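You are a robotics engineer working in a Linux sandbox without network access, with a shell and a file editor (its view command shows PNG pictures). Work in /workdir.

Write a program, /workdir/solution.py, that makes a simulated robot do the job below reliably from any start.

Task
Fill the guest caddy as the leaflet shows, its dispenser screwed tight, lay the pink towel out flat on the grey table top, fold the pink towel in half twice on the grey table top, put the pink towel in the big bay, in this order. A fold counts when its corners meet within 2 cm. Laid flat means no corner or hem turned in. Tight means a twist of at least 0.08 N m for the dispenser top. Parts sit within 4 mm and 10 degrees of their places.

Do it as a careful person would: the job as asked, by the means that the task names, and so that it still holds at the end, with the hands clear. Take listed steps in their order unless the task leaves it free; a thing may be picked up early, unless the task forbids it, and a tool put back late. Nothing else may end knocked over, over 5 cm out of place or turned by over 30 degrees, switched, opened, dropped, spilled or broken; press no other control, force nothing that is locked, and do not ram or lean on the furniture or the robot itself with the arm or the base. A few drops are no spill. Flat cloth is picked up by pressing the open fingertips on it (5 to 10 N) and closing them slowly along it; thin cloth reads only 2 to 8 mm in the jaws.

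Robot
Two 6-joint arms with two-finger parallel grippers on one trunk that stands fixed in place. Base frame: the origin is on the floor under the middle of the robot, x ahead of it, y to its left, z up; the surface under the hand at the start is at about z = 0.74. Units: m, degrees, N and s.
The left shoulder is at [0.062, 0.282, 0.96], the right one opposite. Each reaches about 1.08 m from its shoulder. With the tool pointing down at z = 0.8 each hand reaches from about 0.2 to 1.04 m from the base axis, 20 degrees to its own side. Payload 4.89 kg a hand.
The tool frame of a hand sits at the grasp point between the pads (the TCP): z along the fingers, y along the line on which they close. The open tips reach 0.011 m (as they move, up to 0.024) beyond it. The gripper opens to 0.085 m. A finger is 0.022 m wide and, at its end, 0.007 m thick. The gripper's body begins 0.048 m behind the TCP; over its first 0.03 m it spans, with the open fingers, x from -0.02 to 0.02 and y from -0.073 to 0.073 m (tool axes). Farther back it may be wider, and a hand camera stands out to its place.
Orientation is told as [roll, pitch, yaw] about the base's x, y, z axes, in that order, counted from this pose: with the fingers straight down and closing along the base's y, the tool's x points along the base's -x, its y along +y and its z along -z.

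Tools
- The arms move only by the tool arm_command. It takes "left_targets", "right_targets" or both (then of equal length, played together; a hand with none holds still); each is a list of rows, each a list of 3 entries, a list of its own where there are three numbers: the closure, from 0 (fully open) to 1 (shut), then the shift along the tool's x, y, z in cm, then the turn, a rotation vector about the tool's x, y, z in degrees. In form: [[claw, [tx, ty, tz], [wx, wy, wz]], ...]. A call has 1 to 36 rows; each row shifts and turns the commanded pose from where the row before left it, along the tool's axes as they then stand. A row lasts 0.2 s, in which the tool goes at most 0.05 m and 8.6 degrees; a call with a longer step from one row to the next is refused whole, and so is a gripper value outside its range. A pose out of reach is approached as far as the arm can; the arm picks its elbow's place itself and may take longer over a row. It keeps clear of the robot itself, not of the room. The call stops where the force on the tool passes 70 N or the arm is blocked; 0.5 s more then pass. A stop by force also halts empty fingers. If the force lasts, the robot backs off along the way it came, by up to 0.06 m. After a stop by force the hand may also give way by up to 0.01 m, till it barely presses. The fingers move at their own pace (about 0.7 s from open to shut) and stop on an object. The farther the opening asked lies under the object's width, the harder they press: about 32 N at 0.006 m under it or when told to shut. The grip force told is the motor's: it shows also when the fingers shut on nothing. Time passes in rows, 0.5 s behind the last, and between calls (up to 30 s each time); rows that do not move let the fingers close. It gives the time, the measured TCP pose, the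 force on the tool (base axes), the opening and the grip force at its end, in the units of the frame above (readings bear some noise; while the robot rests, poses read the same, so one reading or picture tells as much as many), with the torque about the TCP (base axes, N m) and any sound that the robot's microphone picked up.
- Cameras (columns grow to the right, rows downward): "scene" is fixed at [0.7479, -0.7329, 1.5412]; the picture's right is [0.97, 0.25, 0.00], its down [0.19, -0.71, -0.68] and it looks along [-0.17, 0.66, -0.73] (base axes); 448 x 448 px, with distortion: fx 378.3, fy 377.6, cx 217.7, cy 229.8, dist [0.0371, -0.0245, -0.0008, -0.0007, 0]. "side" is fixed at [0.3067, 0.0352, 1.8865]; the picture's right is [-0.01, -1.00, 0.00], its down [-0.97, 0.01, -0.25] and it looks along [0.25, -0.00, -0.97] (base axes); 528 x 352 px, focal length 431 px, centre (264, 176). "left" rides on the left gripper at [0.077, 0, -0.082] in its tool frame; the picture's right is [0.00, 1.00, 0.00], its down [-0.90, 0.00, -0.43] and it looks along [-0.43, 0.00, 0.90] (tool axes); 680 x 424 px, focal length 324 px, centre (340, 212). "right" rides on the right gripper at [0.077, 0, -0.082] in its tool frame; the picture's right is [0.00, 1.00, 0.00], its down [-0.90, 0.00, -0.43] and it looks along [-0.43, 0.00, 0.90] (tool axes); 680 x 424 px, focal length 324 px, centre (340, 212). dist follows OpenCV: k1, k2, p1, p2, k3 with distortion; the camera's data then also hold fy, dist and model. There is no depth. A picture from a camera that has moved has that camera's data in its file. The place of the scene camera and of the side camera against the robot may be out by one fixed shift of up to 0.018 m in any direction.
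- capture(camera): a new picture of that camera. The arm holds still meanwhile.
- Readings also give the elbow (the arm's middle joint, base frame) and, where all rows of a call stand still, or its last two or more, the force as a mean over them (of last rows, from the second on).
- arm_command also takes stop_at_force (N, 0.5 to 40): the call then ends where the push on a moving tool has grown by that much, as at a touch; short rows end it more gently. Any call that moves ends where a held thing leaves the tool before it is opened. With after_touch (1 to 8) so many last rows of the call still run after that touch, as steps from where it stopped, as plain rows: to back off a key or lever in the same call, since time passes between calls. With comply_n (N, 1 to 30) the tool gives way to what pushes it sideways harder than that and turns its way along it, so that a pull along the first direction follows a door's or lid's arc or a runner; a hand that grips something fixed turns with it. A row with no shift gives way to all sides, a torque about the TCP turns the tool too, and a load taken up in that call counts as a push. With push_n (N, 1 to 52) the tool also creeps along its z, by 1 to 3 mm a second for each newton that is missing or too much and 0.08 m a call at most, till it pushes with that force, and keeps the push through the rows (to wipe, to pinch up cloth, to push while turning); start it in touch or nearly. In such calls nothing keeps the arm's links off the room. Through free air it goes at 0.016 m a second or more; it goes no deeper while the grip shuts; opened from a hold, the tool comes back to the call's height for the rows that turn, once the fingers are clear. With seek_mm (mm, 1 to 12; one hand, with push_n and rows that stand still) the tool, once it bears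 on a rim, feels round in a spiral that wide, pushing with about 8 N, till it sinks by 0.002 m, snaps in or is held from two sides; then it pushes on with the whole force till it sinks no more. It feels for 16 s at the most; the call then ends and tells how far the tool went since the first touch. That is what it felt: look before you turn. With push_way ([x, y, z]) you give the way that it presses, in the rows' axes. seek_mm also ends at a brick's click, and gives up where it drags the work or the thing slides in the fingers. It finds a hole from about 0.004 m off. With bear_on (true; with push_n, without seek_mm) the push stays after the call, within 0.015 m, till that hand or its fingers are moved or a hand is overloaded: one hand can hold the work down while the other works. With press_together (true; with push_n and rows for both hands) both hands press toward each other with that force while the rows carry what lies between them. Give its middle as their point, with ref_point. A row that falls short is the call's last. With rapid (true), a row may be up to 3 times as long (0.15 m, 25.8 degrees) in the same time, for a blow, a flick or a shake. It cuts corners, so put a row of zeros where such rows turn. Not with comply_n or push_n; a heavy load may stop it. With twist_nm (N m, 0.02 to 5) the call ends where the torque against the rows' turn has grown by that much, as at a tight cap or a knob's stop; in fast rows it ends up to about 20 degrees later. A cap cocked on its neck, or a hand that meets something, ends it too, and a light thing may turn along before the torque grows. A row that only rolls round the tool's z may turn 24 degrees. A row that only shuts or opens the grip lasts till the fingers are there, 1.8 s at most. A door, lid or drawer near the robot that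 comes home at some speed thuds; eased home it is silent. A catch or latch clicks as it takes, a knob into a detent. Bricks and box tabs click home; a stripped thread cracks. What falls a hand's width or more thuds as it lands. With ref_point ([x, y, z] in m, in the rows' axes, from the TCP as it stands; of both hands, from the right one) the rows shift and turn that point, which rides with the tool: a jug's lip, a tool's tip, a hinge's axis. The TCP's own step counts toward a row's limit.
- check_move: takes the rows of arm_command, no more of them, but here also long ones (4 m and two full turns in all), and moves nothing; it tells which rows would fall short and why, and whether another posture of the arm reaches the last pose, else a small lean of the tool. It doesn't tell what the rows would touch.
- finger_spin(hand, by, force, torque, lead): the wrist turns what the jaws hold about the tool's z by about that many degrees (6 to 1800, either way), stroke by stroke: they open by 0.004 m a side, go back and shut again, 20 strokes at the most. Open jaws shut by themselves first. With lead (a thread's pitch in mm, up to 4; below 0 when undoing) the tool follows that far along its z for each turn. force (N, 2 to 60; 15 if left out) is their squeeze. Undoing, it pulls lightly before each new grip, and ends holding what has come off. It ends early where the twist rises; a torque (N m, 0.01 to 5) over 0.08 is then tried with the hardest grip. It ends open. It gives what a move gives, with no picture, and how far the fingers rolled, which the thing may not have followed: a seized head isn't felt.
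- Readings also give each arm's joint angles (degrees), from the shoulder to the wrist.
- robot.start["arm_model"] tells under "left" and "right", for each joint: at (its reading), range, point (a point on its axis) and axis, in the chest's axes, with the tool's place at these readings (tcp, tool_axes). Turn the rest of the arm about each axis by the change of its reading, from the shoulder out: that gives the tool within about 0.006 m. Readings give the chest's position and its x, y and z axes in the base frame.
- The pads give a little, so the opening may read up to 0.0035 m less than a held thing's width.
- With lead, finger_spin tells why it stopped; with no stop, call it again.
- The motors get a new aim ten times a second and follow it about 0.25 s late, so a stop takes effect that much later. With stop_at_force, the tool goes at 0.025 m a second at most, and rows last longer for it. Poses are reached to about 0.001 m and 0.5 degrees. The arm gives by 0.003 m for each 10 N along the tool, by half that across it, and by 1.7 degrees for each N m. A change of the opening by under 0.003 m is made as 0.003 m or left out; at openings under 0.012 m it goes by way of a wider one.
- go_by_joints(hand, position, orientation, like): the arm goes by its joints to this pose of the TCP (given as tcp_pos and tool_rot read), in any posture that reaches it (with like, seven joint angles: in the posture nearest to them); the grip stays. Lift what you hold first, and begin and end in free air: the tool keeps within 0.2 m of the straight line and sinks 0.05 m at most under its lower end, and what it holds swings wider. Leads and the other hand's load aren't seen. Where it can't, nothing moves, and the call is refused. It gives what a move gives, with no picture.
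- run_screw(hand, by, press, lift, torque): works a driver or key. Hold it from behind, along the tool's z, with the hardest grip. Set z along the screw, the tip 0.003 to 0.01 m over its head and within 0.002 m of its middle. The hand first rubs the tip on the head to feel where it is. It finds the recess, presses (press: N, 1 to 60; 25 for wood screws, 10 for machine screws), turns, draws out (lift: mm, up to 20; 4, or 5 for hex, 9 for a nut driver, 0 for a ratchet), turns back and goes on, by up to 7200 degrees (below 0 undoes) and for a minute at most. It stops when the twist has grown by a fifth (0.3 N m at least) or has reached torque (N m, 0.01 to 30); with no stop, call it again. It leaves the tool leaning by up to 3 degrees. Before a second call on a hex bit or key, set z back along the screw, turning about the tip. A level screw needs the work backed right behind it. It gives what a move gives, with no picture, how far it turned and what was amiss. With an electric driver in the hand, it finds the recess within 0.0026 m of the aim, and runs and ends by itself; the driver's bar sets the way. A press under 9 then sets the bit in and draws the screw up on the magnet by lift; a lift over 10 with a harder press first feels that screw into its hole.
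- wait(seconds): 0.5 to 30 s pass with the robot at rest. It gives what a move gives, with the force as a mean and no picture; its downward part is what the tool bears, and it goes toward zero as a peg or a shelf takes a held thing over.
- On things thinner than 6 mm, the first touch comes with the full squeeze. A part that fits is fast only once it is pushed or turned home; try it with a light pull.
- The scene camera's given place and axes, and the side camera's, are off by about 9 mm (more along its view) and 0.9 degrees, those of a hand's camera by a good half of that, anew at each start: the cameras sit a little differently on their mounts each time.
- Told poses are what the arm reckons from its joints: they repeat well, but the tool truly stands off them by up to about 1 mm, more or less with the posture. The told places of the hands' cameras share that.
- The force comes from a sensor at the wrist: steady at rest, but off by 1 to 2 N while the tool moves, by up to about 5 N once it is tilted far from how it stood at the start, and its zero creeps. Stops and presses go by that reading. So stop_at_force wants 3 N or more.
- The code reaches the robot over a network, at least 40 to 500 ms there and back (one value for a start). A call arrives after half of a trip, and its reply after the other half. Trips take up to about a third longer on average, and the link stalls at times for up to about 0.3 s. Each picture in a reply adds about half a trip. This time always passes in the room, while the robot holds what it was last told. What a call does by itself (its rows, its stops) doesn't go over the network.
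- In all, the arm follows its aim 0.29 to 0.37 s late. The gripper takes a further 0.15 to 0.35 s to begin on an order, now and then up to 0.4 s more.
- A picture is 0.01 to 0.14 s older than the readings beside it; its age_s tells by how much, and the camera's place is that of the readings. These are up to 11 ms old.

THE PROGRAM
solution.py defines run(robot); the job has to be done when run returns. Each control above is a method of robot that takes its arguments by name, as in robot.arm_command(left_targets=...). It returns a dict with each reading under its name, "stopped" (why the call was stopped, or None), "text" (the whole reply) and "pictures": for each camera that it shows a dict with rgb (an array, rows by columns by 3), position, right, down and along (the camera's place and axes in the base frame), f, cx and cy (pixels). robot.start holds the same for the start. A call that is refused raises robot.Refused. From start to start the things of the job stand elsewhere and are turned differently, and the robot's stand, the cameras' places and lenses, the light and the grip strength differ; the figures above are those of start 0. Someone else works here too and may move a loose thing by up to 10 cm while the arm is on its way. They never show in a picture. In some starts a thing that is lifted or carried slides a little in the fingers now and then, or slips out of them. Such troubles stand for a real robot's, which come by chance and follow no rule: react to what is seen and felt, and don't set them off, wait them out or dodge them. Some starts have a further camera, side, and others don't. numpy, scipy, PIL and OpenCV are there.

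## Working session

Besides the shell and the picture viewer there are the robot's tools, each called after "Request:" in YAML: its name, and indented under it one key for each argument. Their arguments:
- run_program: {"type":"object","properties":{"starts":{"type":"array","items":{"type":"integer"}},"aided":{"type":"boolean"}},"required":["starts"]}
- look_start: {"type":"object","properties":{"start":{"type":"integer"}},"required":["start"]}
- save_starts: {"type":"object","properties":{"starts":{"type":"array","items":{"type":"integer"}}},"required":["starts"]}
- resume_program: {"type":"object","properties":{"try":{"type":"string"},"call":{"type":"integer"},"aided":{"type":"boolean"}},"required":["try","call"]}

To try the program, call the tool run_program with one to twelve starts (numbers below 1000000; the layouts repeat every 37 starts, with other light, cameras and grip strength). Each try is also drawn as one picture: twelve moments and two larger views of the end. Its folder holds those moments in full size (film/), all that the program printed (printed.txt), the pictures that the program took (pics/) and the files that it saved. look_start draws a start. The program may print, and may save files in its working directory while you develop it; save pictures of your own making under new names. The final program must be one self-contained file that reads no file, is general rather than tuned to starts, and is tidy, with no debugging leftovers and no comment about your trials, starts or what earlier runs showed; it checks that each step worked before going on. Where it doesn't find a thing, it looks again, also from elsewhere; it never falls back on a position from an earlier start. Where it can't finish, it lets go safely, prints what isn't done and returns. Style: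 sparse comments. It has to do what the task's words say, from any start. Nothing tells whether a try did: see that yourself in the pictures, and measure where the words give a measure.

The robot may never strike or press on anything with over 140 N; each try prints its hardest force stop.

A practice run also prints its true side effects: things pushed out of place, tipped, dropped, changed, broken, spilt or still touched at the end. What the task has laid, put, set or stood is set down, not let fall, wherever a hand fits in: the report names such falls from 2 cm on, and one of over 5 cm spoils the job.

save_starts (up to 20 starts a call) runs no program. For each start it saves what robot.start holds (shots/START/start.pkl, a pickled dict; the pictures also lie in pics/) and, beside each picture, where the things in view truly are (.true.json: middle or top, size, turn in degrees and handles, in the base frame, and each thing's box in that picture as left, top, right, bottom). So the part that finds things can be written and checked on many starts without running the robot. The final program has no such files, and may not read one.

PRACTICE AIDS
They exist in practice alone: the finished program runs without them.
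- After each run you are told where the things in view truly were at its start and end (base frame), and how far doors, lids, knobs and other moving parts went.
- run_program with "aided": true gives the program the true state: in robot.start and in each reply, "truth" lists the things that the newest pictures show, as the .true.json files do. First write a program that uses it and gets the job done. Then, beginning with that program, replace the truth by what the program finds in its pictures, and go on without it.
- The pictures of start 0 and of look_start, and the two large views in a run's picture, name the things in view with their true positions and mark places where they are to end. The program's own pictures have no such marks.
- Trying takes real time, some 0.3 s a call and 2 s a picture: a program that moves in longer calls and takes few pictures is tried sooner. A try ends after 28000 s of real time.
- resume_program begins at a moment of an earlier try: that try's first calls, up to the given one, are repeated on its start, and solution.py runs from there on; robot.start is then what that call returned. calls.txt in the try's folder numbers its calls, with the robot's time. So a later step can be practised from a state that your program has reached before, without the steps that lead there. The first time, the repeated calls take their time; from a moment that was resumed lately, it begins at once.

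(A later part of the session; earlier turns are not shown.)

Request:
run_program:
  starts: [3,27,12,33,17,9,1,2,13,28,34,6]
  aided: true

```text
start 3: the program ran to its end; ended at 1240 s after 525 calls; force stops 0; side effects: none; picture: runs/034_start3/film.png
truly, at the start (base frame, m): square dispenser bottle middle [0.474, -0.17, 0.787], turned 63.0 degrees; round guest jar middle [0.45, -0.395, 0.779], turned 90.0 degrees; wooden jar lid middle [0.484, -0.314, 0.763], turned -150.0 degrees; oblong soap holder middle [0.301, -0.343, 0.76], turned -48.0 degrees; yellow guest soap middle [0.373, -0.507, 0.755], turned 85.0 degrees; dispenser top middle [0.61, -0.242, 0.762], turned 163.0 degrees; pink towel middle [0.467, -0.028, 0.76], its own corners [[0.491, -0.149, 0.741], [0.563, -0.017, 0.757], [0.592, 0.078, 0.745], [0.445, -0.114, 0.8]], 31% lying open; grey table top top [0.645, 0.0, 0.74], turned -90.0 degrees; big bay top [0.445, 0.236, 0.746], turned -90.0 degrees; caddy leaflet middle [0.776, 0.045, 0.873], turned -84.0 degrees; guest caddy middle [0.445, 0.28, 0.755], turned -90.0 degrees; guest set board middle [0.445, -0.35, 0.782], turned -90.0 degrees
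truly, at the end (base frame, m): square dispenser bottle middle [0.54, 0.409, 0.791], turned 89.0 degrees; round guest jar middle [0.459, 0.41, 0.776], turned 90.0 degrees; wooden jar lid middle [0.459, 0.411, 0.813], turned -141.0 degrees; oblong soap holder middle [0.369, 0.41, 0.757], turned -90.0 degrees; yellow guest soap middle [0.37, 0.41, 0.765], turned 89.0 degrees; dispenser top middle [0.536, 0.416, 0.817], turned -152.0 degrees; pink towel middle [0.51, -0.008, 0.752], its own corners [[0.557, 0.095, 0.744], [0.539, 0.1, 0.76], [0.578, 0.091, 0.751], [0.57, 0.096, 0.748]], 27% lying open; grey table top top [0.645, 0.0, 0.74], turned -90.0 degrees; big bay top [0.445, 0.269, 0.746], turned -90.0 degrees; guest set board middle [0.444, -0.381, 0.782], turned -90.0 degrees; guest caddy middle [0.445, 0.313, 0.755], turned -90.0 degrees; blue t-shirt middle [0.633, -0.606, 0.772], its own corners (two of the hem, then the upper outer ends) [[0.554, -0.61, 0.741], [0.626, -0.602, 0.741], [0.682, -0.704, 0.741], [0.578, -0.529, 0.741]], the middle of its top edge [0.717, -0.629, 0.745], 21% lying open
lid: it slipped from the fingers
towel: the towel was lost or caught (stopped in row 12 (left hand): the held thing left the tool; the commanded pose is now the measured one)
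towel: its corners lie 26 mm apart
towel: the second fold does not lie well
towel: its corners lie 43 mm apart
Stopped: the towel is not folded well and in the bay. Not done: lay out, fold and stow the towel.

start 27: the simulator could not run this start; take another

start 12: the program ran to its end; ended at 1159 s after 477 calls; force stops 0; side effects: none; picture: runs/034_start12/film.png
truly, at the start (base frame, m): square dispenser bottle middle [0.274, -0.206, 0.785], turned -99.0 degrees; round guest jar middle [0.405, -0.447, 0.779], turned 90.0 degrees; wooden jar lid middle [0.375, -0.367, 0.763], turned -56.0 degrees; oblong soap holder middle [0.301, -0.519, 0.757], turned -149.0 degrees; yellow guest soap middle [0.536, -0.492, 0.763], turned 63.0 degrees; dispenser top middle [0.522, -0.337, 0.774], turned 132.0 degrees; pink towel middle [0.44, -0.176, 0.758], its own corners [[0.48, -0.292, 0.745], [0.525, -0.189, 0.749], [0.542, -0.036, 0.746], [0.445, -0.259, 0.798]], 32% lying open; grey table top top [0.595, -0.05, 0.74], turned -90.0 degrees; big bay top [0.395, 0.186, 0.746], turned -90.0 degrees; caddy leaflet middle [0.752, -0.09, 0.873], turned -96.0 degrees; guest caddy middle [0.395, 0.23, 0.755], turned -90.0 degrees
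truly, at the end (base frame, m): square dispenser bottle middle [0.489, 0.36, 0.791], turned -90.0 degrees; round guest jar middle [0.41, 0.361, 0.776], turned 89.0 degrees; wooden jar lid middle [0.41, 0.362, 0.813], turned -56.0 degrees; oblong soap holder middle [0.318, 0.361, 0.757], turned -91.0 degrees; yellow guest soap middle [0.317, 0.362, 0.765], turned 88.0 degrees; dispenser top middle [0.496, 0.364, 0.817], turned 121.0 degrees; pink towel middle [0.466, -0.086, 0.759], its own corners [[0.48, 0.043, 0.743], [0.465, -0.011, 0.753], [0.38, -0.104, 0.743], [0.469, 0.05, 0.755]], 27% lying open; grey table top top [0.595, -0.05, 0.74], turned -90.0 degrees; big bay top [0.395, 0.218, 0.746], turned -90.0 degrees; guest set board middle [0.397, -0.432, 0.782], turned -91.0 degrees; blue t-shirt middle [0.583, -0.656, 0.772], its own corners (two of the hem, then the upper outer ends) [[0.504, -0.66, 0.741], [0.576, -0.652, 0.741], [0.632, -0.754, 0.741], [0.528, -0.579, 0.741]], the middle of its top edge [0.667, -0.679, 0.745], 21% lying open; guest caddy middle [0.395, 0.262, 0.755], turned -90.0 degrees
jar: it is no longer there
soap: it does not go into its place
towel: its corners lie 33 mm apart
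towel: its corners lie 26 mm apart
towel: what is held is no corner
towel: what is held is no corner
towel: it does not lie flat
Stopped: the towel is not folded well and in the bay. Not done: lay out, fold and stow the towel.

start 33: the program ran to its end; ended at 1229 s after 503 calls; force stops 0; side effects: none; picture: runs/034_start33/film.png
truly, at the start (base frame, m): square dispenser bottle middle [0.522, -0.487, 0.794], turned 77.0 degrees; round guest jar middle [0.616, -0.445, 0.779], turned 93.0 degrees; wooden jar lid middle [0.616, -0.355, 0.763], turned 93.0 degrees; oblong soap holder middle [0.793, -0.347, 0.757], turned 65.0 degrees; yellow guest soap middle [0.698, -0.464, 0.764], turned -96.0 degrees; dispenser top middle [0.43, -0.325, 0.762], turned -155.0 degrees; pink towel middle [0.618, -0.184, 0.759], its own corners [[0.652, -0.306, 0.745], [0.736, -0.185, 0.743], [0.746, -0.079, 0.744], [0.601, -0.272, 0.794]], 32% lying open; grey table top top [0.795, -0.05, 0.74], turned -90.0 degrees; big bay top [0.595, 0.186, 0.746], turned -90.0 degrees; guest caddy middle [0.595, 0.23, 0.755], turned -90.0 degrees; guest set board middle [0.608, -0.401, 0.782], turned -87.0 degrees; caddy leaflet middle [0.907, -0.043, 0.873], turned -77.0 degrees
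truly, at the end (base frame, m): square dispenser bottle middle [0.683, 0.384, 0.791], turned 91.0 degrees; round guest jar middle [0.603, 0.38, 0.776], turned 95.0 degrees; wooden jar lid middle [0.604, 0.38, 0.813], turned 97.0 degrees; oblong soap holder middle [0.511, 0.377, 0.757], turned 93.0 degrees; yellow guest soap middle [0.513, 0.377, 0.765], turned -87.0 degrees; dispenser top middle [0.682, 0.392, 0.817], turned -172.0 degrees; pink towel middle [0.667, -0.131, 0.75], its own corners [[0.681, -0.367, 0.753], [0.537, -0.205, 0.746], [0.726, 0.117, 0.743], [0.529, -0.051, 0.743]], 53% lying open; grey table top top [0.795, -0.05, 0.74], turned -90.0 degrees; big bay top [0.595, 0.239, 0.746], turned -87.0 degrees; guest set board middle [0.606, -0.43, 0.782], turned -90.0 degrees; guest caddy middle [0.593, 0.283, 0.755], turned -87.0 degrees; blue t-shirt middle [0.783, -0.656, 0.772], its own corners (two of the hem, then the upper outer ends) [[0.704, -0.66, 0.741], [0.776, -0.652, 0.741], [0.832, -0.754, 0.741], [0.728, -0.579, 0.741]], the middle of its top edge [0.867, -0.679, 0.745], 21% lying open
towel: the second fold does not lie well
towel: the towel slipped
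towel: the cloth is out of reach
towel: its corners lie 32 mm apart
towel: the second fold does not lie well
towel: it does not lie flat
Stopped: the towel is not folded well and in the bay. Not done: lay out, fold and stow the towel.

start 17: the simulator could not run this start; take another

start 9: the program ran to its end; ended at 567 s after 254 calls; force stops 0; side effects: guest towel is still touched; picture: runs/034_start9/film.png
truly, at the start (base frame, m): square dispenser bottle middle [0.591, -0.493, 0.785], turned 59.0 degrees; round guest jar middle [0.4, -0.495, 0.779], turned 90.0 degrees; wooden jar lid middle [0.408, -0.384, 0.763], turned 84.0 degrees; oblong soap holder middle [0.316, -0.568, 0.756], turned -152.0 degrees; yellow guest soap middle [0.381, -0.288, 0.755], turned 141.0 degrees; dispenser top middle [0.478, -0.574, 0.751], turned -127.0 degrees; pink towel middle [0.388, -0.124, 0.76], its own corners [[0.425, -0.242, 0.745], [0.47, -0.142, 0.748], [0.507, -0.001, 0.743], [0.369, -0.21, 0.781]], 29% lying open; grey table top top [0.595, -0.1, 0.74], turned -90.0 degrees; big bay top [0.395, 0.136, 0.746], turned -90.0 degrees; caddy leaflet middle [0.691, -0.079, 0.873], turned -102.0 degrees; guest caddy middle [0.395, 0.18, 0.755], turned -90.0 degrees; guest set board middle [0.395, -0.45, 0.782], turned -90.0 degrees
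truly, at the end (base frame, m): square dispenser bottle middle [0.489, 0.312, 0.791], turned 90.0 degrees; round guest jar middle [0.409, 0.313, 0.776], turned 90.0 degrees; wooden jar lid middle [0.41, 0.314, 0.813], turned 82.0 degrees; oblong soap holder middle [0.317, 0.313, 0.757], turned -90.0 degrees; yellow guest soap middle [0.317, 0.314, 0.765], turned 89.0 degrees; dispenser top middle [0.494, 0.319, 0.817], turned 145.0 degrees; pink towel middle [0.4, -0.101, 0.869], its own corners [[0.548, -0.139, 0.818], [0.319, -0.062, 0.743], [0.294, -0.058, 0.743], [0.544, -0.135, 0.816]], 10% lying open; grey table top top [0.595, -0.1, 0.74], turned -90.0 degrees; big bay top [0.394, 0.171, 0.746], turned -90.0 degrees; caddy leaflet middle [0.691, -0.079, 0.873], turned -102.0 degrees; guest caddy middle [0.394, 0.215, 0.755], turned -90.0 degrees; guest set board middle [0.395, -0.478, 0.782], turned -90.0 degrees
towel: the towel was lost or caught (it fell short)
Stopped: the arm stopped on its way (it fell short). Not done: lay out, fold and stow the towel.
The hands could not be drawn back: the arm stopped on its way (it fell short).

start 1: the program ran to its end; ended at 1158 s after 453 calls; force stops 0; side effects: none; picture: runs/034_start1/film.png
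truly, at the start (base frame, m): square dispenser bottle middle [0.573, -0.296, 0.765], turned -167.0 degrees; round guest jar middle [0.469, -0.492, 0.779], turned -153.0 degrees; wooden jar lid middle [0.505, -0.405, 0.763], turned 90.0 degrees; oblong soap holder middle [0.454, -0.643, 0.751], turned -38.0 degrees; yellow guest soap middle [0.361, -0.375, 0.764], turned -105.0 degrees; dispenser top middle [0.376, -0.477, 0.768], turned 23.0 degrees; pink towel middle [0.482, -0.168, 0.759], its own corners [[0.51, -0.293, 0.745], [0.602, -0.178, 0.743], [0.604, -0.052, 0.746], [0.474, -0.253, 0.797]], 33% lying open; grey table top top [0.695, -0.1, 0.74], turned -90.0 degrees; big bay top [0.495, 0.136, 0.746], turned -90.0 degrees; caddy leaflet middle [0.8, -0.059, 0.873], turned -90.0 degrees; guest caddy middle [0.495, 0.18, 0.755], turned -90.0 degrees; guest set board middle [0.495, -0.45, 0.782], turned -90.0 degrees
truly, at the end (base frame, m): square dispenser bottle middle [0.59, 0.311, 0.791], turned 89.0 degrees; round guest jar middle [0.51, 0.31, 0.776], turned -153.0 degrees; wooden jar lid middle [0.51, 0.31, 0.813], turned 90.0 degrees; oblong soap holder middle [0.419, 0.311, 0.757], turned -90.0 degrees; yellow guest soap middle [0.42, 0.311, 0.765], turned -90.0 degrees; dispenser top middle [0.589, 0.318, 0.817], turned -173.0 degrees; pink towel middle [0.492, 0.186, 0.76], its own corners [[0.582, 0.109, 0.761], [0.575, 0.117, 0.755], [0.586, 0.118, 0.749], [0.587, 0.11, 0.767]], 25% lying open; grey table top top [0.695, -0.1, 0.74], turned -90.0 degrees; big bay top [0.495, 0.17, 0.746], turned -90.0 degrees; guest set board middle [0.495, -0.48, 0.782], turned -90.0 degrees; guest caddy middle [0.495, 0.214, 0.755], turned -90.0 degrees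; blue t-shirt middle [0.683, -0.706, 0.772], its own corners (two of the hem, then the upper outer ends) [[0.604, -0.71, 0.741], [0.676, -0.702, 0.741], [0.732, -0.804, 0.741], [0.628, -0.629, 0.741]], the middle of its top edge [0.767, -0.729, 0.745], 21% lying open
bottle: it is no longer there
bottle: it is no longer there
towel: a layer is not in the jaws
towel: its corners lie 16 mm apart
towel: its corners lie 15 mm apart
Stopped: the towel is not folded well and in the bay. Not done: lay out, fold and stow the towel.

start 2: the program ran to its end; ended at 1205 s after 496 calls; force stops 0; side effects: none; picture: runs/034_start2/film.png
truly, at the start (base frame, m): square dispenser bottle middle [0.686, -0.382, 0.794], turned -173.0 degrees; round guest jar middle [0.576, -0.44, 0.779], turned 94.0 degrees; wooden jar lid middle [0.578, -0.333, 0.763], turned -94.0 degrees; oblong soap holder middle [0.434, -0.294, 0.757], turned -173.0 degrees; yellow guest soap middle [0.744, -0.453, 0.762], turned 94.0 degrees; dispenser top middle [0.657, -0.298, 0.764], turned -7.0 degrees; pink towel middle [0.617, -0.16, 0.762], its own corners [[0.657, -0.271, 0.747], [0.696, -0.161, 0.747], [0.711, -0.017, 0.745], [0.602, -0.237, 0.779]], 28% lying open; grey table top top [0.745, -0.05, 0.74], turned -90.0 degrees; big bay top [0.545, 0.186, 0.746], turned -90.0 degrees; guest caddy middle [0.545, 0.23, 0.755], turned -90.0 degrees; guest set board middle [0.568, -0.396, 0.782], turned -86.0 degrees
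truly, at the end (base frame, m): square dispenser bottle middle [0.639, 0.361, 0.791], turned -91.0 degrees; round guest jar middle [0.559, 0.362, 0.776], turned 95.0 degrees; wooden jar lid middle [0.56, 0.362, 0.813], turned -96.0 degrees; oblong soap holder middle [0.469, 0.362, 0.757], turned -90.0 degrees; yellow guest soap middle [0.47, 0.362, 0.765], turned 89.0 degrees; dispenser top middle [0.638, 0.369, 0.817], turned -171.0 degrees; pink towel middle [0.602, -0.058, 0.751], its own corners [[0.675, 0.037, 0.747], [0.68, 0.033, 0.755], [0.651, 0.048, 0.76], [0.661, 0.036, 0.743]], 28% lying open; grey table top top [0.745, -0.05, 0.74], turned -90.0 degrees; big bay top [0.545, 0.22, 0.746], turned -90.0 degrees; guest set board middle [0.565, -0.43, 0.782], turned -90.0 degrees; guest caddy middle [0.545, 0.264, 0.755], turned -90.0 degrees; blue t-shirt middle [0.733, -0.656, 0.772], its own corners (two of the hem, then the upper outer ends) [[0.654, -0.66, 0.741], [0.726, -0.652, 0.741], [0.782, -0.754, 0.741], [0.678, -0.579, 0.741]], the middle of its top edge [0.817, -0.679, 0.745], 21% lying open
pump: no way to take it
towel: its corners lie 10 mm apart
towel: the second fold does not lie well
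towel: its corners lie 36 mm apart
Stopped: the towel is not folded well and in the bay. Not done: lay out, fold and stow the towel.

start 13: the program ran to its end; ended at 1181 s after 454 calls; force stops 0; side effects: none; picture: runs/034_start13/film.png
truly, at the start (base frame, m): square dispenser bottle middle [0.58, -0.515, 0.79], turned 12.0 degrees; round guest jar middle [0.45, -0.445, 0.779], turned 90.0 degrees; wooden jar lid middle [0.455, -0.355, 0.763], turned 90.0 degrees; oblong soap holder middle [0.323, -0.515, 0.756], turned -116.0 degrees; yellow guest soap middle [0.335, -0.171, 0.755], turned -117.0 degrees; dispenser top middle [0.611, -0.381, 0.768], turned -122.0 degrees; pink towel middle [0.477, -0.095, 0.76], its own corners [[0.526, -0.211, 0.745], [0.56, -0.111, 0.752], [0.578, 0.04, 0.744], [0.48, -0.183, 0.801]], 30% lying open; grey table top top [0.645, -0.05, 0.74], turned -90.0 degrees; big bay top [0.445, 0.186, 0.746], turned -90.0 degrees; guest caddy middle [0.445, 0.23, 0.755], turned -90.0 degrees; caddy leaflet middle [0.809, -0.077, 0.873], turned -105.0 degrees
truly, at the end (base frame, m): square dispenser bottle middle [0.54, 0.362, 0.791], turned 90.0 degrees; round guest jar middle [0.46, 0.361, 0.776], turned 89.0 degrees; wooden jar lid middle [0.46, 0.361, 0.813], turned 91.0 degrees; oblong soap holder middle [0.369, 0.363, 0.757], turned -90.0 degrees; yellow guest soap middle [0.37, 0.363, 0.765], turned -91.0 degrees; dispenser top middle [0.536, 0.369, 0.817], turned -149.0 degrees; pink towel middle [0.447, -0.173, 0.753], its own corners [[0.507, -0.231, 0.743], [0.391, -0.384, 0.756], [0.473, -0.125, 0.743], [0.45, 0.051, 0.743]], 46% lying open; grey table top top [0.645, -0.05,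 0.74], turned -90.0 degrees; big bay top [0.445, 0.221, 0.746], turned -90.0 degrees; guest set board middle [0.444, -0.43, 0.782], turned -90.0 degrees; guest caddy middle [0.445, 0.265, 0.755], turned -90.0 degrees; blue t-shirt middle [0.633, -0.656, 0.772], its own corners (two of the hem, then the upper outer ends) [[0.554, -0.66, 0.741], [0.626, -0.652, 0.741], [0.682, -0.754, 0.741], [0.578, -0.579, 0.741]], the middle of its top edge [0.717, -0.679, 0.745], 21% lying open
towel: its corners lie 55 mm apart
towel: the arms would meet
towel: the arms would meet
towel: the arms would meet
towel: it does not lie flat
Stopped: the towel is not folded well and in the bay. Not done: lay out, fold and stow the towel.

start 28: the program ran to its end; ended at 582 s after 264 calls; force stops 0; side effects: guest towel is still touched; picture: runs/034_start28/film.png
truly, at the start (base frame, m): square dispenser bottle middle [0.594, -0.492, 0.789], turned -135.0 degrees; round guest jar middle [0.4, -0.495, 0.779], turned 90.0 degrees; wooden jar lid middle [0.421, -0.418, 0.763], turned 17.0 degrees; oblong soap holder middle [0.285, -0.523, 0.76], turned 35.0 degrees; yellow guest soap middle [0.322, -0.35, 0.761], turned 66.0 degrees; dispenser top middle [0.423, -0.319, 0.762], turned 158.0 degrees; pink towel middle [0.352, -0.185, 0.761], its own corners [[0.404, -0.294, 0.746], [0.43, -0.177, 0.747], [0.433, -0.038, 0.744], [0.38, -0.277, 0.79]], 29% lying open; grey table top top [0.595, -0.1, 0.74], turned -90.0 degrees; big bay top [0.395, 0.136, 0.746], turned -90.0 degrees; caddy leaflet middle [0.717, -0.079, 0.873], turned -108.0 degrees; guest caddy middle [0.395, 0.18, 0.755], turned -90.0 degrees
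truly, at the end (base frame, m): square dispenser bottle middle [0.489, 0.313, 0.791], turned -89.0 degrees; round guest jar middle [0.409, 0.313, 0.776], turned 91.0 degrees; wooden jar lid middle [0.409, 0.314, 0.813], turned 17.0 degrees; oblong soap holder middle [0.319, 0.312, 0.757], turned 90.0 degrees; yellow guest soap middle [0.319, 0.314, 0.765], turned 90.0 degrees; dispenser top middle [0.482, 0.318, 0.817], turned -125.0 degrees; pink towel middle [0.315, -0.041, 0.787], its own corners [[0.45, -0.004, 0.743], [0.185, 0.003, 0.747], [0.175, 0.003, 0.753], [0.44, 0.003, 0.751]], 27% lying open; grey table top top [0.595, -0.1, 0.74], turned -90.0 degrees; big bay top [0.395, 0.171, 0.746], turned -90.0 degrees; caddy leaflet middle [0.717, -0.079, 0.873], turned -108.0 degrees; guest set board middle [0.395, -0.478, 0.782], turned -90.0 degrees; guest caddy middle [0.395, 0.215, 0.755], turned -90.0 degrees
jar: it is no longer there
towel: the towel was lost or caught (it fell short)
Stopped: the arm stopped on its way (it fell short). Not done: lay out, fold and stow the towel.
The hands could not be drawn back: the arm stopped on its way (it fell short).

start 34: the program ran to its end; ended at 1216 s after 496 calls; force stops 0; side effects: none; picture: runs/034_start34/film.png
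truly, at the start (base frame, m): square dispenser bottle middle [0.553, -0.558, 0.789], turned -66.0 degrees; round guest jar middle [0.417, -0.484, 0.779], turned 91.0 degrees; wooden jar lid middle [0.428, -0.404, 0.763], turned 69.0 degrees; oblong soap holder middle [0.307, -0.555, 0.757], turned -28.0 degrees; yellow guest soap middle [0.569, -0.32, 0.76], turned -148.0 degrees; dispenser top middle [0.333, -0.304, 0.759], turned 93.0 degrees; pink towel middle [0.411, -0.194, 0.761], its own corners [[0.462, -0.308, 0.746], [0.491, -0.186, 0.748], [0.503, -0.048, 0.745], [0.43, -0.282, 0.794]], 29% lying open; grey table top top [0.595, -0.1, 0.74], turned -90.0 degrees; big bay top [0.395, 0.136, 0.746], turned -90.0 degrees; guest caddy middle [0.395, 0.18, 0.755], turned -90.0 degrees; caddy leaflet middle [0.769, -0.098, 0.873], turned -95.0 degrees; guest set board middle [0.412, -0.439, 0.782], turned -89.0 degrees
truly, at the end (base frame, m): square dispenser bottle middle [0.489, 0.31, 0.791], turned 0.0 degrees; round guest jar middle [0.408, 0.31, 0.776], turned 90.0 degrees; wooden jar lid middle [0.408, 0.31, 0.813], turned 71.0 degrees; oblong soap holder middle [0.319, 0.309, 0.757], turned -90.0 degrees; yellow guest soap middle [0.32, 0.308, 0.765], turned -90.0 degrees; dispenser top middle [0.494, 0.316, 0.817], turned 138.0 degrees; pink towel middle [0.494, -0.112, 0.753], its own corners [[0.552, -0.012, 0.755], [0.583, -0.03, 0.743], [0.552, -0.011, 0.744], [0.529, 0.003, 0.762]], 29% lying open; grey table top top [0.595, -0.1, 0.74], turned -90.0 degrees; big bay top [0.395, 0.169, 0.746], turned -90.0 degrees; guest set board middle [0.411, -0.477, 0.782], turned -90.0 degrees; blue t-shirt middle [0.583, -0.706, 0.772], its own corners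 (two of the hem, then the upper outer ends) [[0.504, -0.71, 0.741], [0.576, -0.702, 0.741], [0.632, -0.804, 0.741], [0.528, -0.629, 0.741]], the middle of its top edge [0.667, -0.729, 0.745], 21% lying open; guest caddy middle [0.395, 0.213, 0.755], turned -90.0 degrees
towel: its corners lie 38 mm apart
towel: a layer is not in the jaws
towel: its corners lie 35 mm apart
towel: its corners lie 41 mm apart
towel: the second fold does not lie well
Stopped: the towel is not folded well and in the bay. Not done: lay out, fold and stow the towel.

start 6: the program ran to its end; ended at 1179 s after 494 calls; force stops 0; side effects: none; picture: runs/034_start6/film.png
truly, at the start (base frame, m): square dispenser bottle middle [0.666, -0.469, 0.785], turned -19.0 degrees; round guest jar middle [0.463, -0.385, 0.779], turned 24.0 degrees; wooden jar lid middle [0.47, -0.294, 0.763], turned 107.0 degrees; oblong soap holder middle [0.421, -0.537, 0.751], turned 72.0 degrees; yellow guest soap middle [0.355, -0.282, 0.764], turned 87.0 degrees; dispenser top middle [0.52, -0.208, 0.762], turned -178.0 degrees; pink towel middle [0.45, -0.092, 0.759], its own corners [[0.485, -0.214, 0.744], [0.568, -0.095, 0.743], [0.576, 0.021, 0.743], [0.437, -0.182, 0.797]], 33% lying open; grey table top top [0.695, 0.0, 0.74], turned -90.0 degrees; big bay top [0.495, 0.236, 0.746], turned -90.0 degrees; guest caddy middle [0.495, 0.28, 0.755], turned -90.0 degrees; caddy leaflet middle [0.823, 0.021, 0.873], turned -79.0 degrees; guest set board middle [0.495, -0.35, 0.782], turned -90.0 degrees
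truly, at the end (base frame, m): square dispenser bottle middle [0.589, 0.412, 0.791], turned 1.0 degrees; round guest jar middle [0.509, 0.411, 0.776], turned 24.0 degrees; wooden jar lid middle [0.508, 0.412, 0.813], turned 105.0 degrees; oblong soap holder middle [0.418, 0.412, 0.757], turned 90.0 degrees; yellow guest soap middle [0.418, 0.411, 0.765], turned 89.0 degrees; dispenser top middle [0.585, 0.419, 0.817], turned -146.0 degrees; pink towel middle [0.541, -0.011, 0.752], its own corners [[0.604, 0.084, 0.743], [0.592, 0.095, 0.764], [0.619, 0.078, 0.757], [0.615, 0.083, 0.748]], 28% lying open; grey table top top [0.695, 0.0, 0.74], turned -90.0 degrees; big bay top [0.495, 0.27, 0.746], turned -90.0 degrees; guest set board middle [0.495, -0.38, 0.782], turned -90.0 degrees; guest caddy middle [0.495, 0.314, 0.755], turned -90.0 degrees; blue t-shirt middle [0.683, -0.606, 0.772], its own corners (two of the hem, then the upper outer ends) [[0.604, -0.61, 0.741], [0.676, -0.602, 0.741], [0.732, -0.704, 0.741], [0.628, -0.529, 0.741]], the middle of its top edge [0.767, -0.629, 0.745], 21% lying open
towel: its corners lie 19 mm apart
towel: the towel was lost or caught (stopped in row 14 (right hand): the held thing left the tool; the commanded pose is now the measured one)
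towel: its corners lie 35 mm apart
towel: its corners lie 32 mm apart
Stopped: the towel is not folded well and in the bay. Not done: lay out, fold and stow the towel.
```

```bash
cd /workdir; ls runs | grep 034; for d in runs/034_start*; do echo == $d; grep "ATTEMPT\|APART\|FAILED\|FLAT\|CRASH" $d/log.txt | grep -v "^ *[0-9]* *T" | sed 's/\.0\b//g; s/  O .*FLAT.*/FLAT/' | cut -c1-170; done
```

```text
034_start1
034_start12
034_start13
034_start17
034_start2
034_start27
034_start28
034_start3
034_start33
034_start34
034_start6
034_start9
== runs/034_start1
  50 FAILED bottle it is no longer there
  61 FAILED bottle it is no longer there
 437 ATTEMPT 8 0.052 1.500 0.072 0.065
 588 FLAT
 662 FAILED a layer is not in the jaws
 725 APART table 22.810 [[-16,9],[5,2],[-17,10],[-12,10]] TRUE adj 22 max 22 [[-1,5],[-11,10],[5,5],[-16,12]]
 770 APART table 15.854 [[-10,2],[5,-4],[-9,3],[-5,3]] TRUE adj 14 max 14 [[-4,2],[-4,-3],[5,-1],[-8,5]]
 824 APART bay 12.255 [[-7,5],[4,-2],[-5,3],[-3,3]] TRUE adj 12 max 12 [[-4,4],[-8,-3],[4,-0],[-6,4]]
 824 FAILED its corners lie 16 mm apart
 824 ATTEMPT 7 0.052 1.500 0.072 0.072
 959 FLAT
1050 APART table 31.717 [[2,-4],[8,-10],[-21,0],[-21,2]] TRUE adj 26 max 32 [[-21,2],[1,-11],[8,-9],[1,-1]]
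1096 APART table 14.878 [[1,-4],[5,-7],[3,-3],[-8,-1]] TRUE adj 13 max 16 [[-9,-2],[2,-9],[7,-5],[4,-1]]
1151 APART bay 8.229 [[2,4],[3,1],[1,4],[-5,5]] TRUE adj 11 max 14 [[-5,3],[-4,-8],[4,-0],[3,5]]
1151 FAILED its corners lie 15 mm apart
== runs/034_start12
 264 FAILED jar it is no longer there
 494 FAILED soap it does not go into its place
 537 ATTEMPT 8 0.052 3.000 0.072 0.065
 659 FLAT
 748 APART table 32.519 [[-21,6],[8,-8],[1,6],[4,5]] TRUE adj 32 max 32 [[2,6],[-19,6],[9,-7],[-21,6]]
 748 FAILED its corners lie 33 mm apart
 748 ATTEMPT 7 0.060 1.500 0.072 0.072
 858 FLAT
 947 APART table 27.146 [[-11,8],[6,-0],[-12,9],[-19,11]] TRUE adj 28 max 28 [[-20,11],[6,1],[-1,4],[-9,9]]
1001 APART table 29.008 [[-12,17],[7,2],[-17,17],[-8,14]] TRUE adj 21 max 23 [[-6,13],[7,4],[-11,16],[-12,17]]
1046 APART table 25.678 [[-14,23],[5,9],[-16,23],[2,12]] TRUE adj 19 max 23 [[0,13],[6,11],[-9,21],[-14,22]]
1046 FAILED its corners lie 26 mm apart
1046 ATTEMPT 6 0.060 1.500 0.072 0.072
1099 FAILED what is held is no corner
1139 FAILED what is held is no corner
1155 FAILED it does not lie flat
== runs/034_start13
 421 ATTEMPT 8 0.052 1.500 0.072 0.072
 544 FLAT
 637 APART table 26.376 [[5,-2],[16,-14],[-4,0],[-4,2]] TRUE adj 18 max 26 [[12,-6],[-4,3],[17,-13],[7,1]]
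 684 APART table 24.381 [[-17,14],[5,4],[-17,15],[5,7]] TRUE adj 22 max 22 [[6,7],[-4,10],[0,5],[-14,17]]
 739 APART bay 55.056 [[-38,33],[8,4],[-37,34],[-36,29]] TRUE adj 53 max 53 [[-30,27],[9,6],[-18,21],[-35,36]]
 739 FAILED its corners lie 55 mm apart
 739 ATTEMPT 7 0.052 3.000 0.065 0.072
 836 FAILED the arms would meet
1048 FAILED the arms would meet
1157 FAILED the arms would meet
1177 FAILED it does not lie flat
== runs/034_start17
 337 FAILED holder it has shifted in the fingers
 402 FAILED soap it has shifted in the fingers
 458 FAILED soap it has shifted in the fingers
 504 ATTEMPT 8 0.060 3.000 0.065 0.072
 622 FLAT
 708 FAILED the second fold does not lie well
 708 ATTEMPT 7 0.060 3.000 0.072 0.072
 876 FLAT
 965 APART table 26.202 [[-14,13],[6,-1],[-16,13],[-11,14]] TRUE adj 24 max 24 [[-12,14],[-2,13],[4,1],[-15,14]]
1011 APART table 12.566 [[-8,1],[5,1],[4,2],[4,-0]] TRUE adj 20 max 20 [[4,-0],[4,5],[8,-10],[-9,1]]
1064 APART bay 34.342 [[-8,13],[4,1],[-20,26],[-20,23]] TRUE adj 20 max 34 [[-20,27],[-4,20],[4,2],[-8,12]]
1064 FAILED its corners lie 34 mm apart
1064 ATTEMPT 6 0.052 1.500 0.065 0.072
1178 FLAT
1262 APART table 27.414 [[-7,4],[6,-4],[-8,5],[-20,5]] TRUE adj 20 max 27 [[-21,5],[-1,2],[5,-0],[-7,8]]
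1309 APART table 18.109 [[-4,3],[6,-3],[-6,3],[6,-11]] TRUE adj 15 max 15 [[-3,-10],[5,-5],[6,-1],[-6,5]]
1364 APART bay 32.883 [[-6,7],[20,-13],[-4,5],[6,-3]] TRUE adj 34 max 34 [[23,-15],[1,-1],[6,2],[-4,6]]
1364 FAILED its corners lie 33 mm apart
== runs/034_start2
  95 FAILED pump no way to take it
 398 ATTEMPT 8 0.052 3.000 0.065 0.065
 512 FLAT
 601 APART table 20.275 [[-13,9],[3,-2],[-14,9],[-12,10]] TRUE adj 17 max 19 [[-13,9],[0,7],[4,1],[-11,10]]
 646 APART table 9.620 [[-3,1],[4,2],[3,2],[-5,4]] TRUE adj 14 max 17 [[-7,3],[4,4],[7,-7],[-3,3]]
 699 APART bay 7.822 [[-1,-4],[3,1],[-3,4],[-0,4]] TRUE adj 15 max 18 [[-1,5],[4,3],[8,-11],[1,-2]]
 699 FAILED its corners lie 10 mm apart
 699 ATTEMPT 7 0.052 3.000 0.065 0.072
 806 FLAT
 887 FAILED the second fold does not lie well
 887 ATTEMPT 6 0.052 1.500 0.065 0.072
1118 FLAT
1201 APART table 35.871 [[-26,17],[2,1],[-29,19],[-1,6]] TRUE adj 33 max 33 [[-16,7],[-2,8],[3,4],[-26,19]]
1201 FAILED its corners lie 36 mm apart
== runs/034_start27
 401 ATTEMPT 8 0.060 3.000 0.072 0.072
 682 FLAT
 760 FAILED the second fold does not lie well
 760 ATTEMPT 7 0.060 3.000 0.072 0.072
 901 FLAT
 971 FAILED a layer is not in the jaws
1028 APART table 35.683 [[-24,16],[3,-3],[-27,17],[-17,15]] TRUE adj 34 max 34 [[-16,17],[-2,9],[4,0],[-25,17]]
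1028 FAILED its corners lie 36 mm apart
1028 ATTEMPT 6 0.052 1.500 0.072 0.065
1165 FLAT
== runs/034_start28
 213 FAILED jar it is no longer there
 399 ATTEMPT 8 0.052 1.500 0.065 0.065
 540 FLAT
 571 FAILED the towel was lost or caught (it fell short)
== runs/034_start3
 276 FAILED lid it slipped from the fingers
 399 ATTEMPT 8 0.052 1.500 0.065 0.065
 588 FAILED the towel was lost or caught (stopped in row 12 (left hand): the held thing left the tool; the commanded pose is now the measured one)
 750 FLAT
 832 APART table 25.649 [[-17,9],[4,-1],[-19,9],[0,6]] TRUE adj 24 max 24 [[-15,7],[2,8],[5,1],[-16,11]]
 832 FAILED its corners lie 26 mm apart
 832 ATTEMPT 7 0.060 1.500 0.072 0.072
 935 FLAT
1017 FAILED the second fold does not lie well
1017 ATTEMPT 6 0.060 1.500 0.072 0.072
1150 FLAT
1236 APART table 42.670 [[-34,11],[3,-3],[-37,11],[-4,1]] TRUE adj 40 max 40 [[-17,5],[-4,5],[3,-1],[-35,12]]
1236 FAILED its corners lie 43 mm apart
== runs/034_start33
 396 ATTEMPT 8 0.060 1.500 0.072 0.072
 539 FLAT
 615 FAILED the second fold does not lie well
 615 ATTEMPT 7 0.060 1.500 0.065 0.065
 655 FAILED the towel slipped
 729 FAILED the cloth is out of reach
 872 FLAT
 958 APART table 32.012 [[-20,15],[5,-1],[-22,16],[-14,3]] TRUE adj 31 max 31 [[-14,3],[1,4],[5,2],[-22,18]]
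 958 FAILED its corners lie 32 mm apart
 958 ATTEMPT 6 0.060 3.000 0.072 0.072
1062 FLAT
1142 FAILED the second fold does not lie well
1142 ATTEMPT 5 0.060 1.500 0.065 0.065
1226 FAILED it does not lie flat
== runs/034_start34
 411 ATTEMPT 8 0.060 1.500 0.065 0.072
 527 FLAT
 620 APART table 37.686 [[-29,14],[3,-0],[-32,14],[-14,6]] TRUE adj 35 max 35 [[-13,5],[-4,6],[3,1],[-29,15]]
 620 FAILED its corners lie 38 mm apart
 620 ATTEMPT 7 0.052 1.500 0.072 0.072
 724 FLAT
 785 FAILED a layer is not in the jaws
 843 APART table 35.126 [[-25,8],[3,-4],[-29,10],[-22,12]] TRUE adj 31 max 31 [[-21,11],[-1,7],[4,-0],[-25,12]]
 843 FAILED its corners lie 35 mm apart
 843 ATTEMPT 6 0.060 3.000 0.065 0.065
 947 FLAT
1031 APART table 40.669 [[-29,16],[4,-1],[-33,16],[-14,8]] TRUE adj 37 max 37 [[-13,7],[1,4],[4,2],[-29,18]]
1031 FAILED its corners lie 41 mm apart
1031 ATTEMPT 5 0.060 3.000 0.072 0.072
1136 FLAT
1213 FAILED the second fold does not lie well
== runs/034_start6
 380 ATTEMPT 8 0.052 3.000 0.072 0.072
 580 FLAT
 665 APART table 19.344 [[-9,9],[6,1],[-12,10],[2,2]] TRUE adj 17 max 22 [[-16,5],[1,5],[6,3],[-9,11]]
 718 APART bay 11.627 [[4,-1],[11,-7],[3,1],[7,-2]] TRUE adj 9 max 13 [[-1,-3],[6,-3],[12,-5],[5,1]]
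 718 FAILED its corners lie 19 mm apart
 718 ATTEMPT 7 0.052 3.000 0.065 0.072
 809 FAILED the towel was lost or caught (stopped in row 14 (right hand): the held thing left the tool; the commanded pose is now the measured one)
 904 FLAT
 989 APART table 35.194 [[-26,18],[6,3],[-14,16],[-15,16]] TRUE adj 33 max 33 [[-14,18],[-1,12],[6,6],[-24,19]]
 989 FAILED its corners lie 35 mm apart
 989 ATTEMPT 6 0.052 3.000 0.065 0.072
1090 FLAT
1175 APART table 32.370 [[-21,17],[6,-1],[-22,17],[-24,10]] TRUE adj 32 max 32 [[-8,7],[3,6],[7,1],[-21,17]]
1175 FAILED its corners lie 32 mm apart
== runs/034_start9
 414 ATTEMPT 8 0.060 3.000 0.072 0.065
 527 FLAT
 557 FAILED the towel was lost or caught (it fell short)
```

```bash
cd /workdir; ls runs/034_start17 runs/034_start27; tail -3 runs/034_start17/log.txt runs/034_start27/log.txt | cut -c1-200; cat tools/tq4.py; awk '$1>=527 && $1<=621' runs/034_start34/log.txt | cut -c1-190
```

```text
runs/034_start17:
log.txt
pics
printed.txt
solution.py
start.pkl
views.pkl

runs/034_start27:
log.txt
pics
printed.txt
solution.py
start.pkl
views.pkl
import sys; sys.path.insert(0,'/workdir/tools')
from tq import *
import glob
rows=[]
for run in sys.argv[1:]:
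  for d in sorted(glob.glob(f'/workdir/runs/{run}_start*')):
    s=d.split('start')[1]
    L=open(d+'/log.txt').read()
    S=stages(run,s)
    if len(S)<2 or 'after' not in S[0]: continue
    fl,nl,nr,fr=order(S[0]['before']); L1,L2,L3,L4=nl,nr,fr,fl
    m=re.search(r"'f2': \{'open': ([\d.]+), 'bias': ([-\d.]+)",L)
    for k,a in enumerate(S[1:]):
        B=a['before']
        if np.linalg.norm(B[L1]-B[L4])<200 or np.linalg.norm(B[L1]-B[L2])>40 or 'l' not in a['at']: continue
        p=max(a['at'].values(),key=lambda q:q[1])
        def off(i,j):
            d=(B[j]-B[i])[:2]; n=np.linalg.norm(d); return (p-(B[i]+B[j])/2)[:2]@d/n, (p-(B[i]+B[j])/2)[:2]@np.array([-d[1],d[0]])/n
        t,ty=off(L1,L4); b,by=off(L2,L3)
        if a['peek']:
            H=a['peek'][0]; h=[H[L2,2]-H[i,2] for i in (L1,L3,L4)]
        else: h=[0,0,0]
        rows.append((t,'%s %-4s %s try%d top %5.1f bot %5.1f in %3.0f %3.0f gap %-12s carry %-12s'%(run,s,m and m[1],k,t,b,ty,by,list(a['gap'].values()),a['carry'][:2])+(' top L1-L4 %3d  bot L2-L3 %3d sum %3d'%(h[0]-h[2],-h[1],h[1]-h[0]-h[2]) if a['peek'] else ' thin')))
for r in sorted(rows): print(r[1])
 527 pic 53 r
 527   T [[0.596,-0.352,0.743],[0.326,-0.374,0.743],[0.312,0.041,0.743],[0.582,0.043,0.748]] 0.990 0.753 sides [0.271,0.415,0.27,0.395]
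 527   O [0.448,-0.162] 0.8 [0.288,0.42] area 1.024 whole FLAT [0.32,-0.374]:0.9 [0.597,-0.357]:1.9 [0.586,0.045]:0.7 [0.312,0.047]:1.0
 527 pair 0.368 0.056 False 2/-12/t0/r60 2/0/t0/r60
 550 pinch 47 c-1 l off [ 2.6 -0.5 -4.6] yaw 2 F [0.6,-0.3,7.6] gap 4.4 
 550   at l [337.2,-162.6,744.3]
 550 pinch 47 c-1 r off [ 1.1 -0.6 -4.1] yaw 2 F [-1.2,-1.4,6.9] gap 5.3 
 550   at r [574.9,-156.1,742.7]
 552 carry l off [-0.3  1.2 -3.6] yaw 1 F [0.5,0.0,-1.8] gap 4.4 
 552 carry r off [-1.2 -0.  -3.6] yaw 2 F [-0.7,-0.9,-0.6] gap 4.8 
 556 carry l off [-1.5 -0.1  0.3] yaw -7 F [0.7,-1.5,0.5] gap 4.0 
 556 carry r off [-1.2  0.   0.5] yaw 0 F [-4.1,-1.2,0.8] gap 4.8 
 556   Tp [[0.6,0.054,0.768],[0.331,0.059,0.769],[0.317,0.08,0.783],[0.592,0.064,0.769]] 0.090 0.969 sides [0.269,0.029,0.276,0.013]
 563 carry l off [-0.8  0.1  1.9] yaw 0 F [0.6,1.2,3.1] gap 4.0 
 563 carry r off [1.1 0.7 2.1] yaw 0 F [-0.8,1.2,7.8] gap 4.0 
 563   Tp [[0.605,-0.029,0.745],[0.329,-0.026,0.745],[0.319,-0.031,0.749],[0.595,-0.021,0.757]] 0.490 0.760 sides [0.276,0.012,0.276,0.018]
 574 pic 54 r
 574   T [[0.597,-0.035,0.745],[0.323,-0.04,0.745],[0.311,-0.047,0.749],[0.588,-0.027,0.756]] 0.520 0.756 sides [0.274,0.014,0.278,0.016]
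 574   O [0.455,-0.134] 0.8 [0.289,0.215] area 0.532 whole  [0.317,-0.24]:1.5 [0.599,-0.241]:1.1 [0.593,-0.025]:1.8 [0.308,-0.042]:1.4
 574 pair 0.790 0.088 False -88/-12/t0/r45 92/0/t0/r45
 593 pinch 60 c-1 l off [ 2.1 -1.7 -2.9] yaw -88 F [0.6,-1.3,11.2] gap 10.1 
 593   at l [455.4,-67.0,746.8]
 593 pinch 60 c-1 r off [ 0.7  0.4 -2.1] yaw 92 F [-0.8,-0.4,10.8] gap 8.8 
 593   at r [459.5,-217.6,745.4]
 594 carry l off [-1.5  0.3 -4.8] yaw -88 F [0.1,-0.1,-1.5] gap 9.7 
 594 carry r off [-0.1 -0.4 -3.6] yaw 92 F [-1.2,-0.9,-0.8] gap 8.4 
 598 carry l off [ 0.1  0.1 -0.1] yaw -95 F [0.6,0.3,-2.8] gap 8.0 
 598 carry r off [ 0.2  0.  -0.6] yaw 90 F [-1.4,-1.3,-0.8] gap 7.6 
 598   Tp [[0.673,-0.015,0.767],[0.643,-0.01,0.77],[0.637,-0.01,0.77],[0.699,-0.014,0.803]] 0.100 0.906 sides [0.031,0.006,0.07,0.044]
 603 carry l off [ 0.4 -0.3  4. ] yaw -90 F [2.3,-0.7,6.5] gap 7.6 
 603 carry r off [1.6 0.4 3.1] yaw 90 F [1.5,-1.3,8.0] gap 7.1 
 603   Tp [[0.569,-0.012,0.754],[0.562,-0.008,0.747],[0.553,-0.009,0.743],[0.536,-0.001,0.77]] 0.230 0.781 sides [0.011,0.01,0.033,0.038]
 613 pic 55 r
 613   T [[0.573,-0.014,0.754],[0.566,-0.009,0.747],[0.557,-0.01,0.743],[0.541,-0.001,0.768]] 0.270 0.781 sides [0.011,0.01,0.031,0.037]
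 613   O [0.499,-0.104] 0.7 [0.155,0.221] area 0.283 whole  [0.427,-0.206]:1.6 [0.57,-0.211]:0.7 [0.576,-0.012]:1.9 [0.421,-0.007]:1.0
 616 pic 56 l
 616   T [[0.573,-0.014,0.754],[0.566,-0.009,0.747],[0.557,-0.01,0.743],[0.541,-0.001,0.768]] 0.270 0.781 sides [0.011,0.01,0.031,0.037]
 616   O [0.53,-0.107] -0.6 [0.089,0.214] area 0.159 cut  [0.566,-0.216]:0.6 [0.574,-0.014]:1.6
 620 pic 57 l
 620   T [[0.573,-0.014,0.754],[0.566,-0.009,0.747],[0.557,-0.01,0.743],[0.541,-0.001,0.768]] 0.270 0.781 sides [0.011,0.01,0.031,0.037]
 620   O [0.487,-0.109] 0.6 [0.172,0.207] area 0.264 whole  [0.57,-0.212]:0.8 [0.567,-0.01]:2.5
 620 APART table 37.686 [[-29.0,14.0],[3.0,-0.0],[-32.0,14.0],[-14.0,6.0]] TRUE adj 35 max 35 [[-13.0,5.0],[-4.0,6.0],[3.0,1.0],[-29.0,15.0]]
 620 FAILED its corners lie 38 mm apart
 620 ATTEMPT 7 0.052 1.500 0.072 0.072tail: option used in invalid context -- 3
```

```bash
cd /workdir; for s in 17 27; do tail -n 4 runs/034_start$s/log.txt | cut -c1-200; tail -n 5 runs/034_start$s/printed.txt; ls -la --time-style=full-iso runs/034_start$s/log.txt; done; ls -la --time-style=full-iso runs/034_start*/log.txt runs/034_start*/film.png | cut -c 30-; cat tools/tq.py
```

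```text
1364   T [[0.577,0.111,0.751],[0.597,0.138,0.768],[0.594,0.128,0.759],[0.59,0.133,0.754]] 0.260 0.783 sides [0.038,0.014,0.008,0.026]
1364   O [0.49,0.19] 0.6 [0.198,0.161] area 0.232 cut  [0.584,0.272]:1.4 [0.392,0.124]:0.9 [0.573,0.11]:2.7
1364 APART bay 32.883 [[-6.0,7.0],[20.0,-13.0],[-4.0,5.0],[6.0,-3.0]] TRUE adj 34 max 34 [[23.0,-15.0],[1.0,-1.0],[6.0,2.0],[-4.0,6.0]]
1364 FAILED its corners lie 33 mm apart
soap: it has shifted in the fingers
soap: it has shifted in the fingers
towel: the second fold does not lie well
towel: its corners lie 34 mm apart
towel: its corners lie 33 mm apart
-rw-r--r-- 1 agent agent 45793 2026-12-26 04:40:31.755810419 +0000 runs/034_start17/log.txt
1231   Tp [[0.732,-0.021,0.762],[0.708,-0.019,0.76],[0.691,-0.019,0.765],[0.741,-0.016,0.783]] 0.110 0.903 sides [0.024,0.018,0.053,0.023]
1236 carry l off [ 0.7 -1.4  4.4] yaw -90 F [3.7,-0.2,9.9] gap 7.7 
1236 carry r off [ 1.3 -0.3  3.2] yaw 90 F [3.8,0.8,8.0] gap 7.1 
1236   Tp [[0.632,-0.021,0.747],[0.626,-0.017,0.746],[0.607,-0.018,0.743],[0.616,-0.015,0.766]] 0.250 0.775 sides [0.007,0.019,0.025,0.026]
towel: the second fold does not lie well
towel: a layer is not in the jaws
towel: its corners lie 36 mm apart
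-rw-r--r-- 1 agent agent 41263 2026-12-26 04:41:21.587808181 +0000 runs/034_start27/log.txt
436 1970-01-01 00:00:00.000000000 +0000 runs/034_start1/film.png
230 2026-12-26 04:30:18.723837950 +0000 runs/034_start1/log.txt
039 1970-01-01 00:00:00.000000000 +0000 runs/034_start12/film.png
379 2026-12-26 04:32:14.603832746 +0000 runs/034_start12/log.txt
789 1970-01-01 00:00:00.000000000 +0000 runs/034_start13/film.png
865 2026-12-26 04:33:05.407830464 +0000 runs/034_start13/log.txt
793 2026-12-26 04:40:31.755810419 +0000 runs/034_start17/log.txt
775 1970-01-01 00:00:00.000000000 +0000 runs/034_start2/film.png
149 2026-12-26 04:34:53.419825613 +0000 runs/034_start2/log.txt
263 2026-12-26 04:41:21.587808181 +0000 runs/034_start27/log.txt
631 1970-01-01 00:00:00.000000000 +0000 runs/034_start28/film.png
414 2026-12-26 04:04:42.895906922 +0000 runs/034_start28/log.txt
841 1970-01-01 00:00:00.000000000 +0000 runs/034_start3/film.png
038 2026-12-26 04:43:27.315802535 +0000 runs/034_start3/log.txt
328 1970-01-01 00:00:00.000000000 +0000 runs/034_start33/film.png
556 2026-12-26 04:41:34.275807611 +0000 runs/034_start33/log.txt
380 1970-01-01 00:00:00.000000000 +0000 runs/034_start34/film.png
414 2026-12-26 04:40:56.755809296 +0000 runs/034_start34/log.txt
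028 1970-01-01 00:00:00.000000000 +0000 runs/034_start6/film.png
225 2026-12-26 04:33:52.543828347 +0000 runs/034_start6/log.txt
323 1970-01-01 00:00:00.000000000 +0000 runs/034_start9/film.png
675 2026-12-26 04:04:27.303907622 +0000 runs/034_start9/log.txt
import sys,re,numpy as np
# per-stage analysis of folds
def stages(run,s):
    L=open(f'/workdir/runs/{run}_start{s}/log.txt').read().split('\n')
    k=[i for i,l in enumerate(L) if 'FLAT' in l]
    if not k: return []
    out=[]; T=None; cur=None
    for l in L[k[0]-1:]:
        m=re.search(r'  (T\w*) (\[\[.*?\]\])',l)
        if m:
            X=np.array(eval(m[2]))*1000; X[:,2]-=740
            if m[1]=='T':
                T=X
                if cur is not None and len(cur['peek'])>=2 and 'after' not in cur: cur['after']=X
            elif cur is not None: cur['peek'].append(X)
        if ' pair ' in l: cur=dict(before=T,at={},peek=[],gap={},carry=[]); out.append(cur)
        m=re.search(r'  at (\w) (\S+)',l)
        if m and cur is not None: cur['at'][m[1]]=np.array(eval(m[2]))
        m=re.search(r'pinch \S+ \S+ (\w) .*gap (\S+)',l)
        if m and cur is not None: cur['gap'][m[1]]=float(m[2])
        m=re.search(r'carry (\w) .*gap (\S+)',l)
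        if m and cur is not None: cur['carry'].append(float(m[2]))
    return out
def order(T):
    c=T.mean(0); return [max(range(4),key=lambda i:(T[i]-c)[:2]@d) for d in ((1,1),(-1,1),(-1,-1),(1,-1))]
if __name__=='__main__':
  for s in sys.argv[2:]:
    S=stages(sys.argv[1],s)
    if not S or 'after' not in S[0]: continue
    a=S[0]; fl,nl,nr,fr=order(a['before']); T=a['before']; txt=[]
    for name,(p,q) in (('far',(fl,fr)),('near',(nl,nr))):
        mid=(T[p]+T[q])/2; d=(T[p]-T[q])[:2]; n=np.linalg.norm(d)
        at=min(a['at'].items(),key=lambda x:np.linalg.norm((x[1]-mid)[:2])) if a['at'] else ('?',mid)
        H=a['peek'][0]; A=a['after']
        txt.append('%s len %d %s off %5.1f hang %3d res (%3d,%3d)'%(name,n,at[0],(at[1]-mid)[:2]@d/n,H[q,2]-H[p,2],*(A[p]-A[q])[:2]))
    print(s.ljust(4),' | '.join(txt))
```

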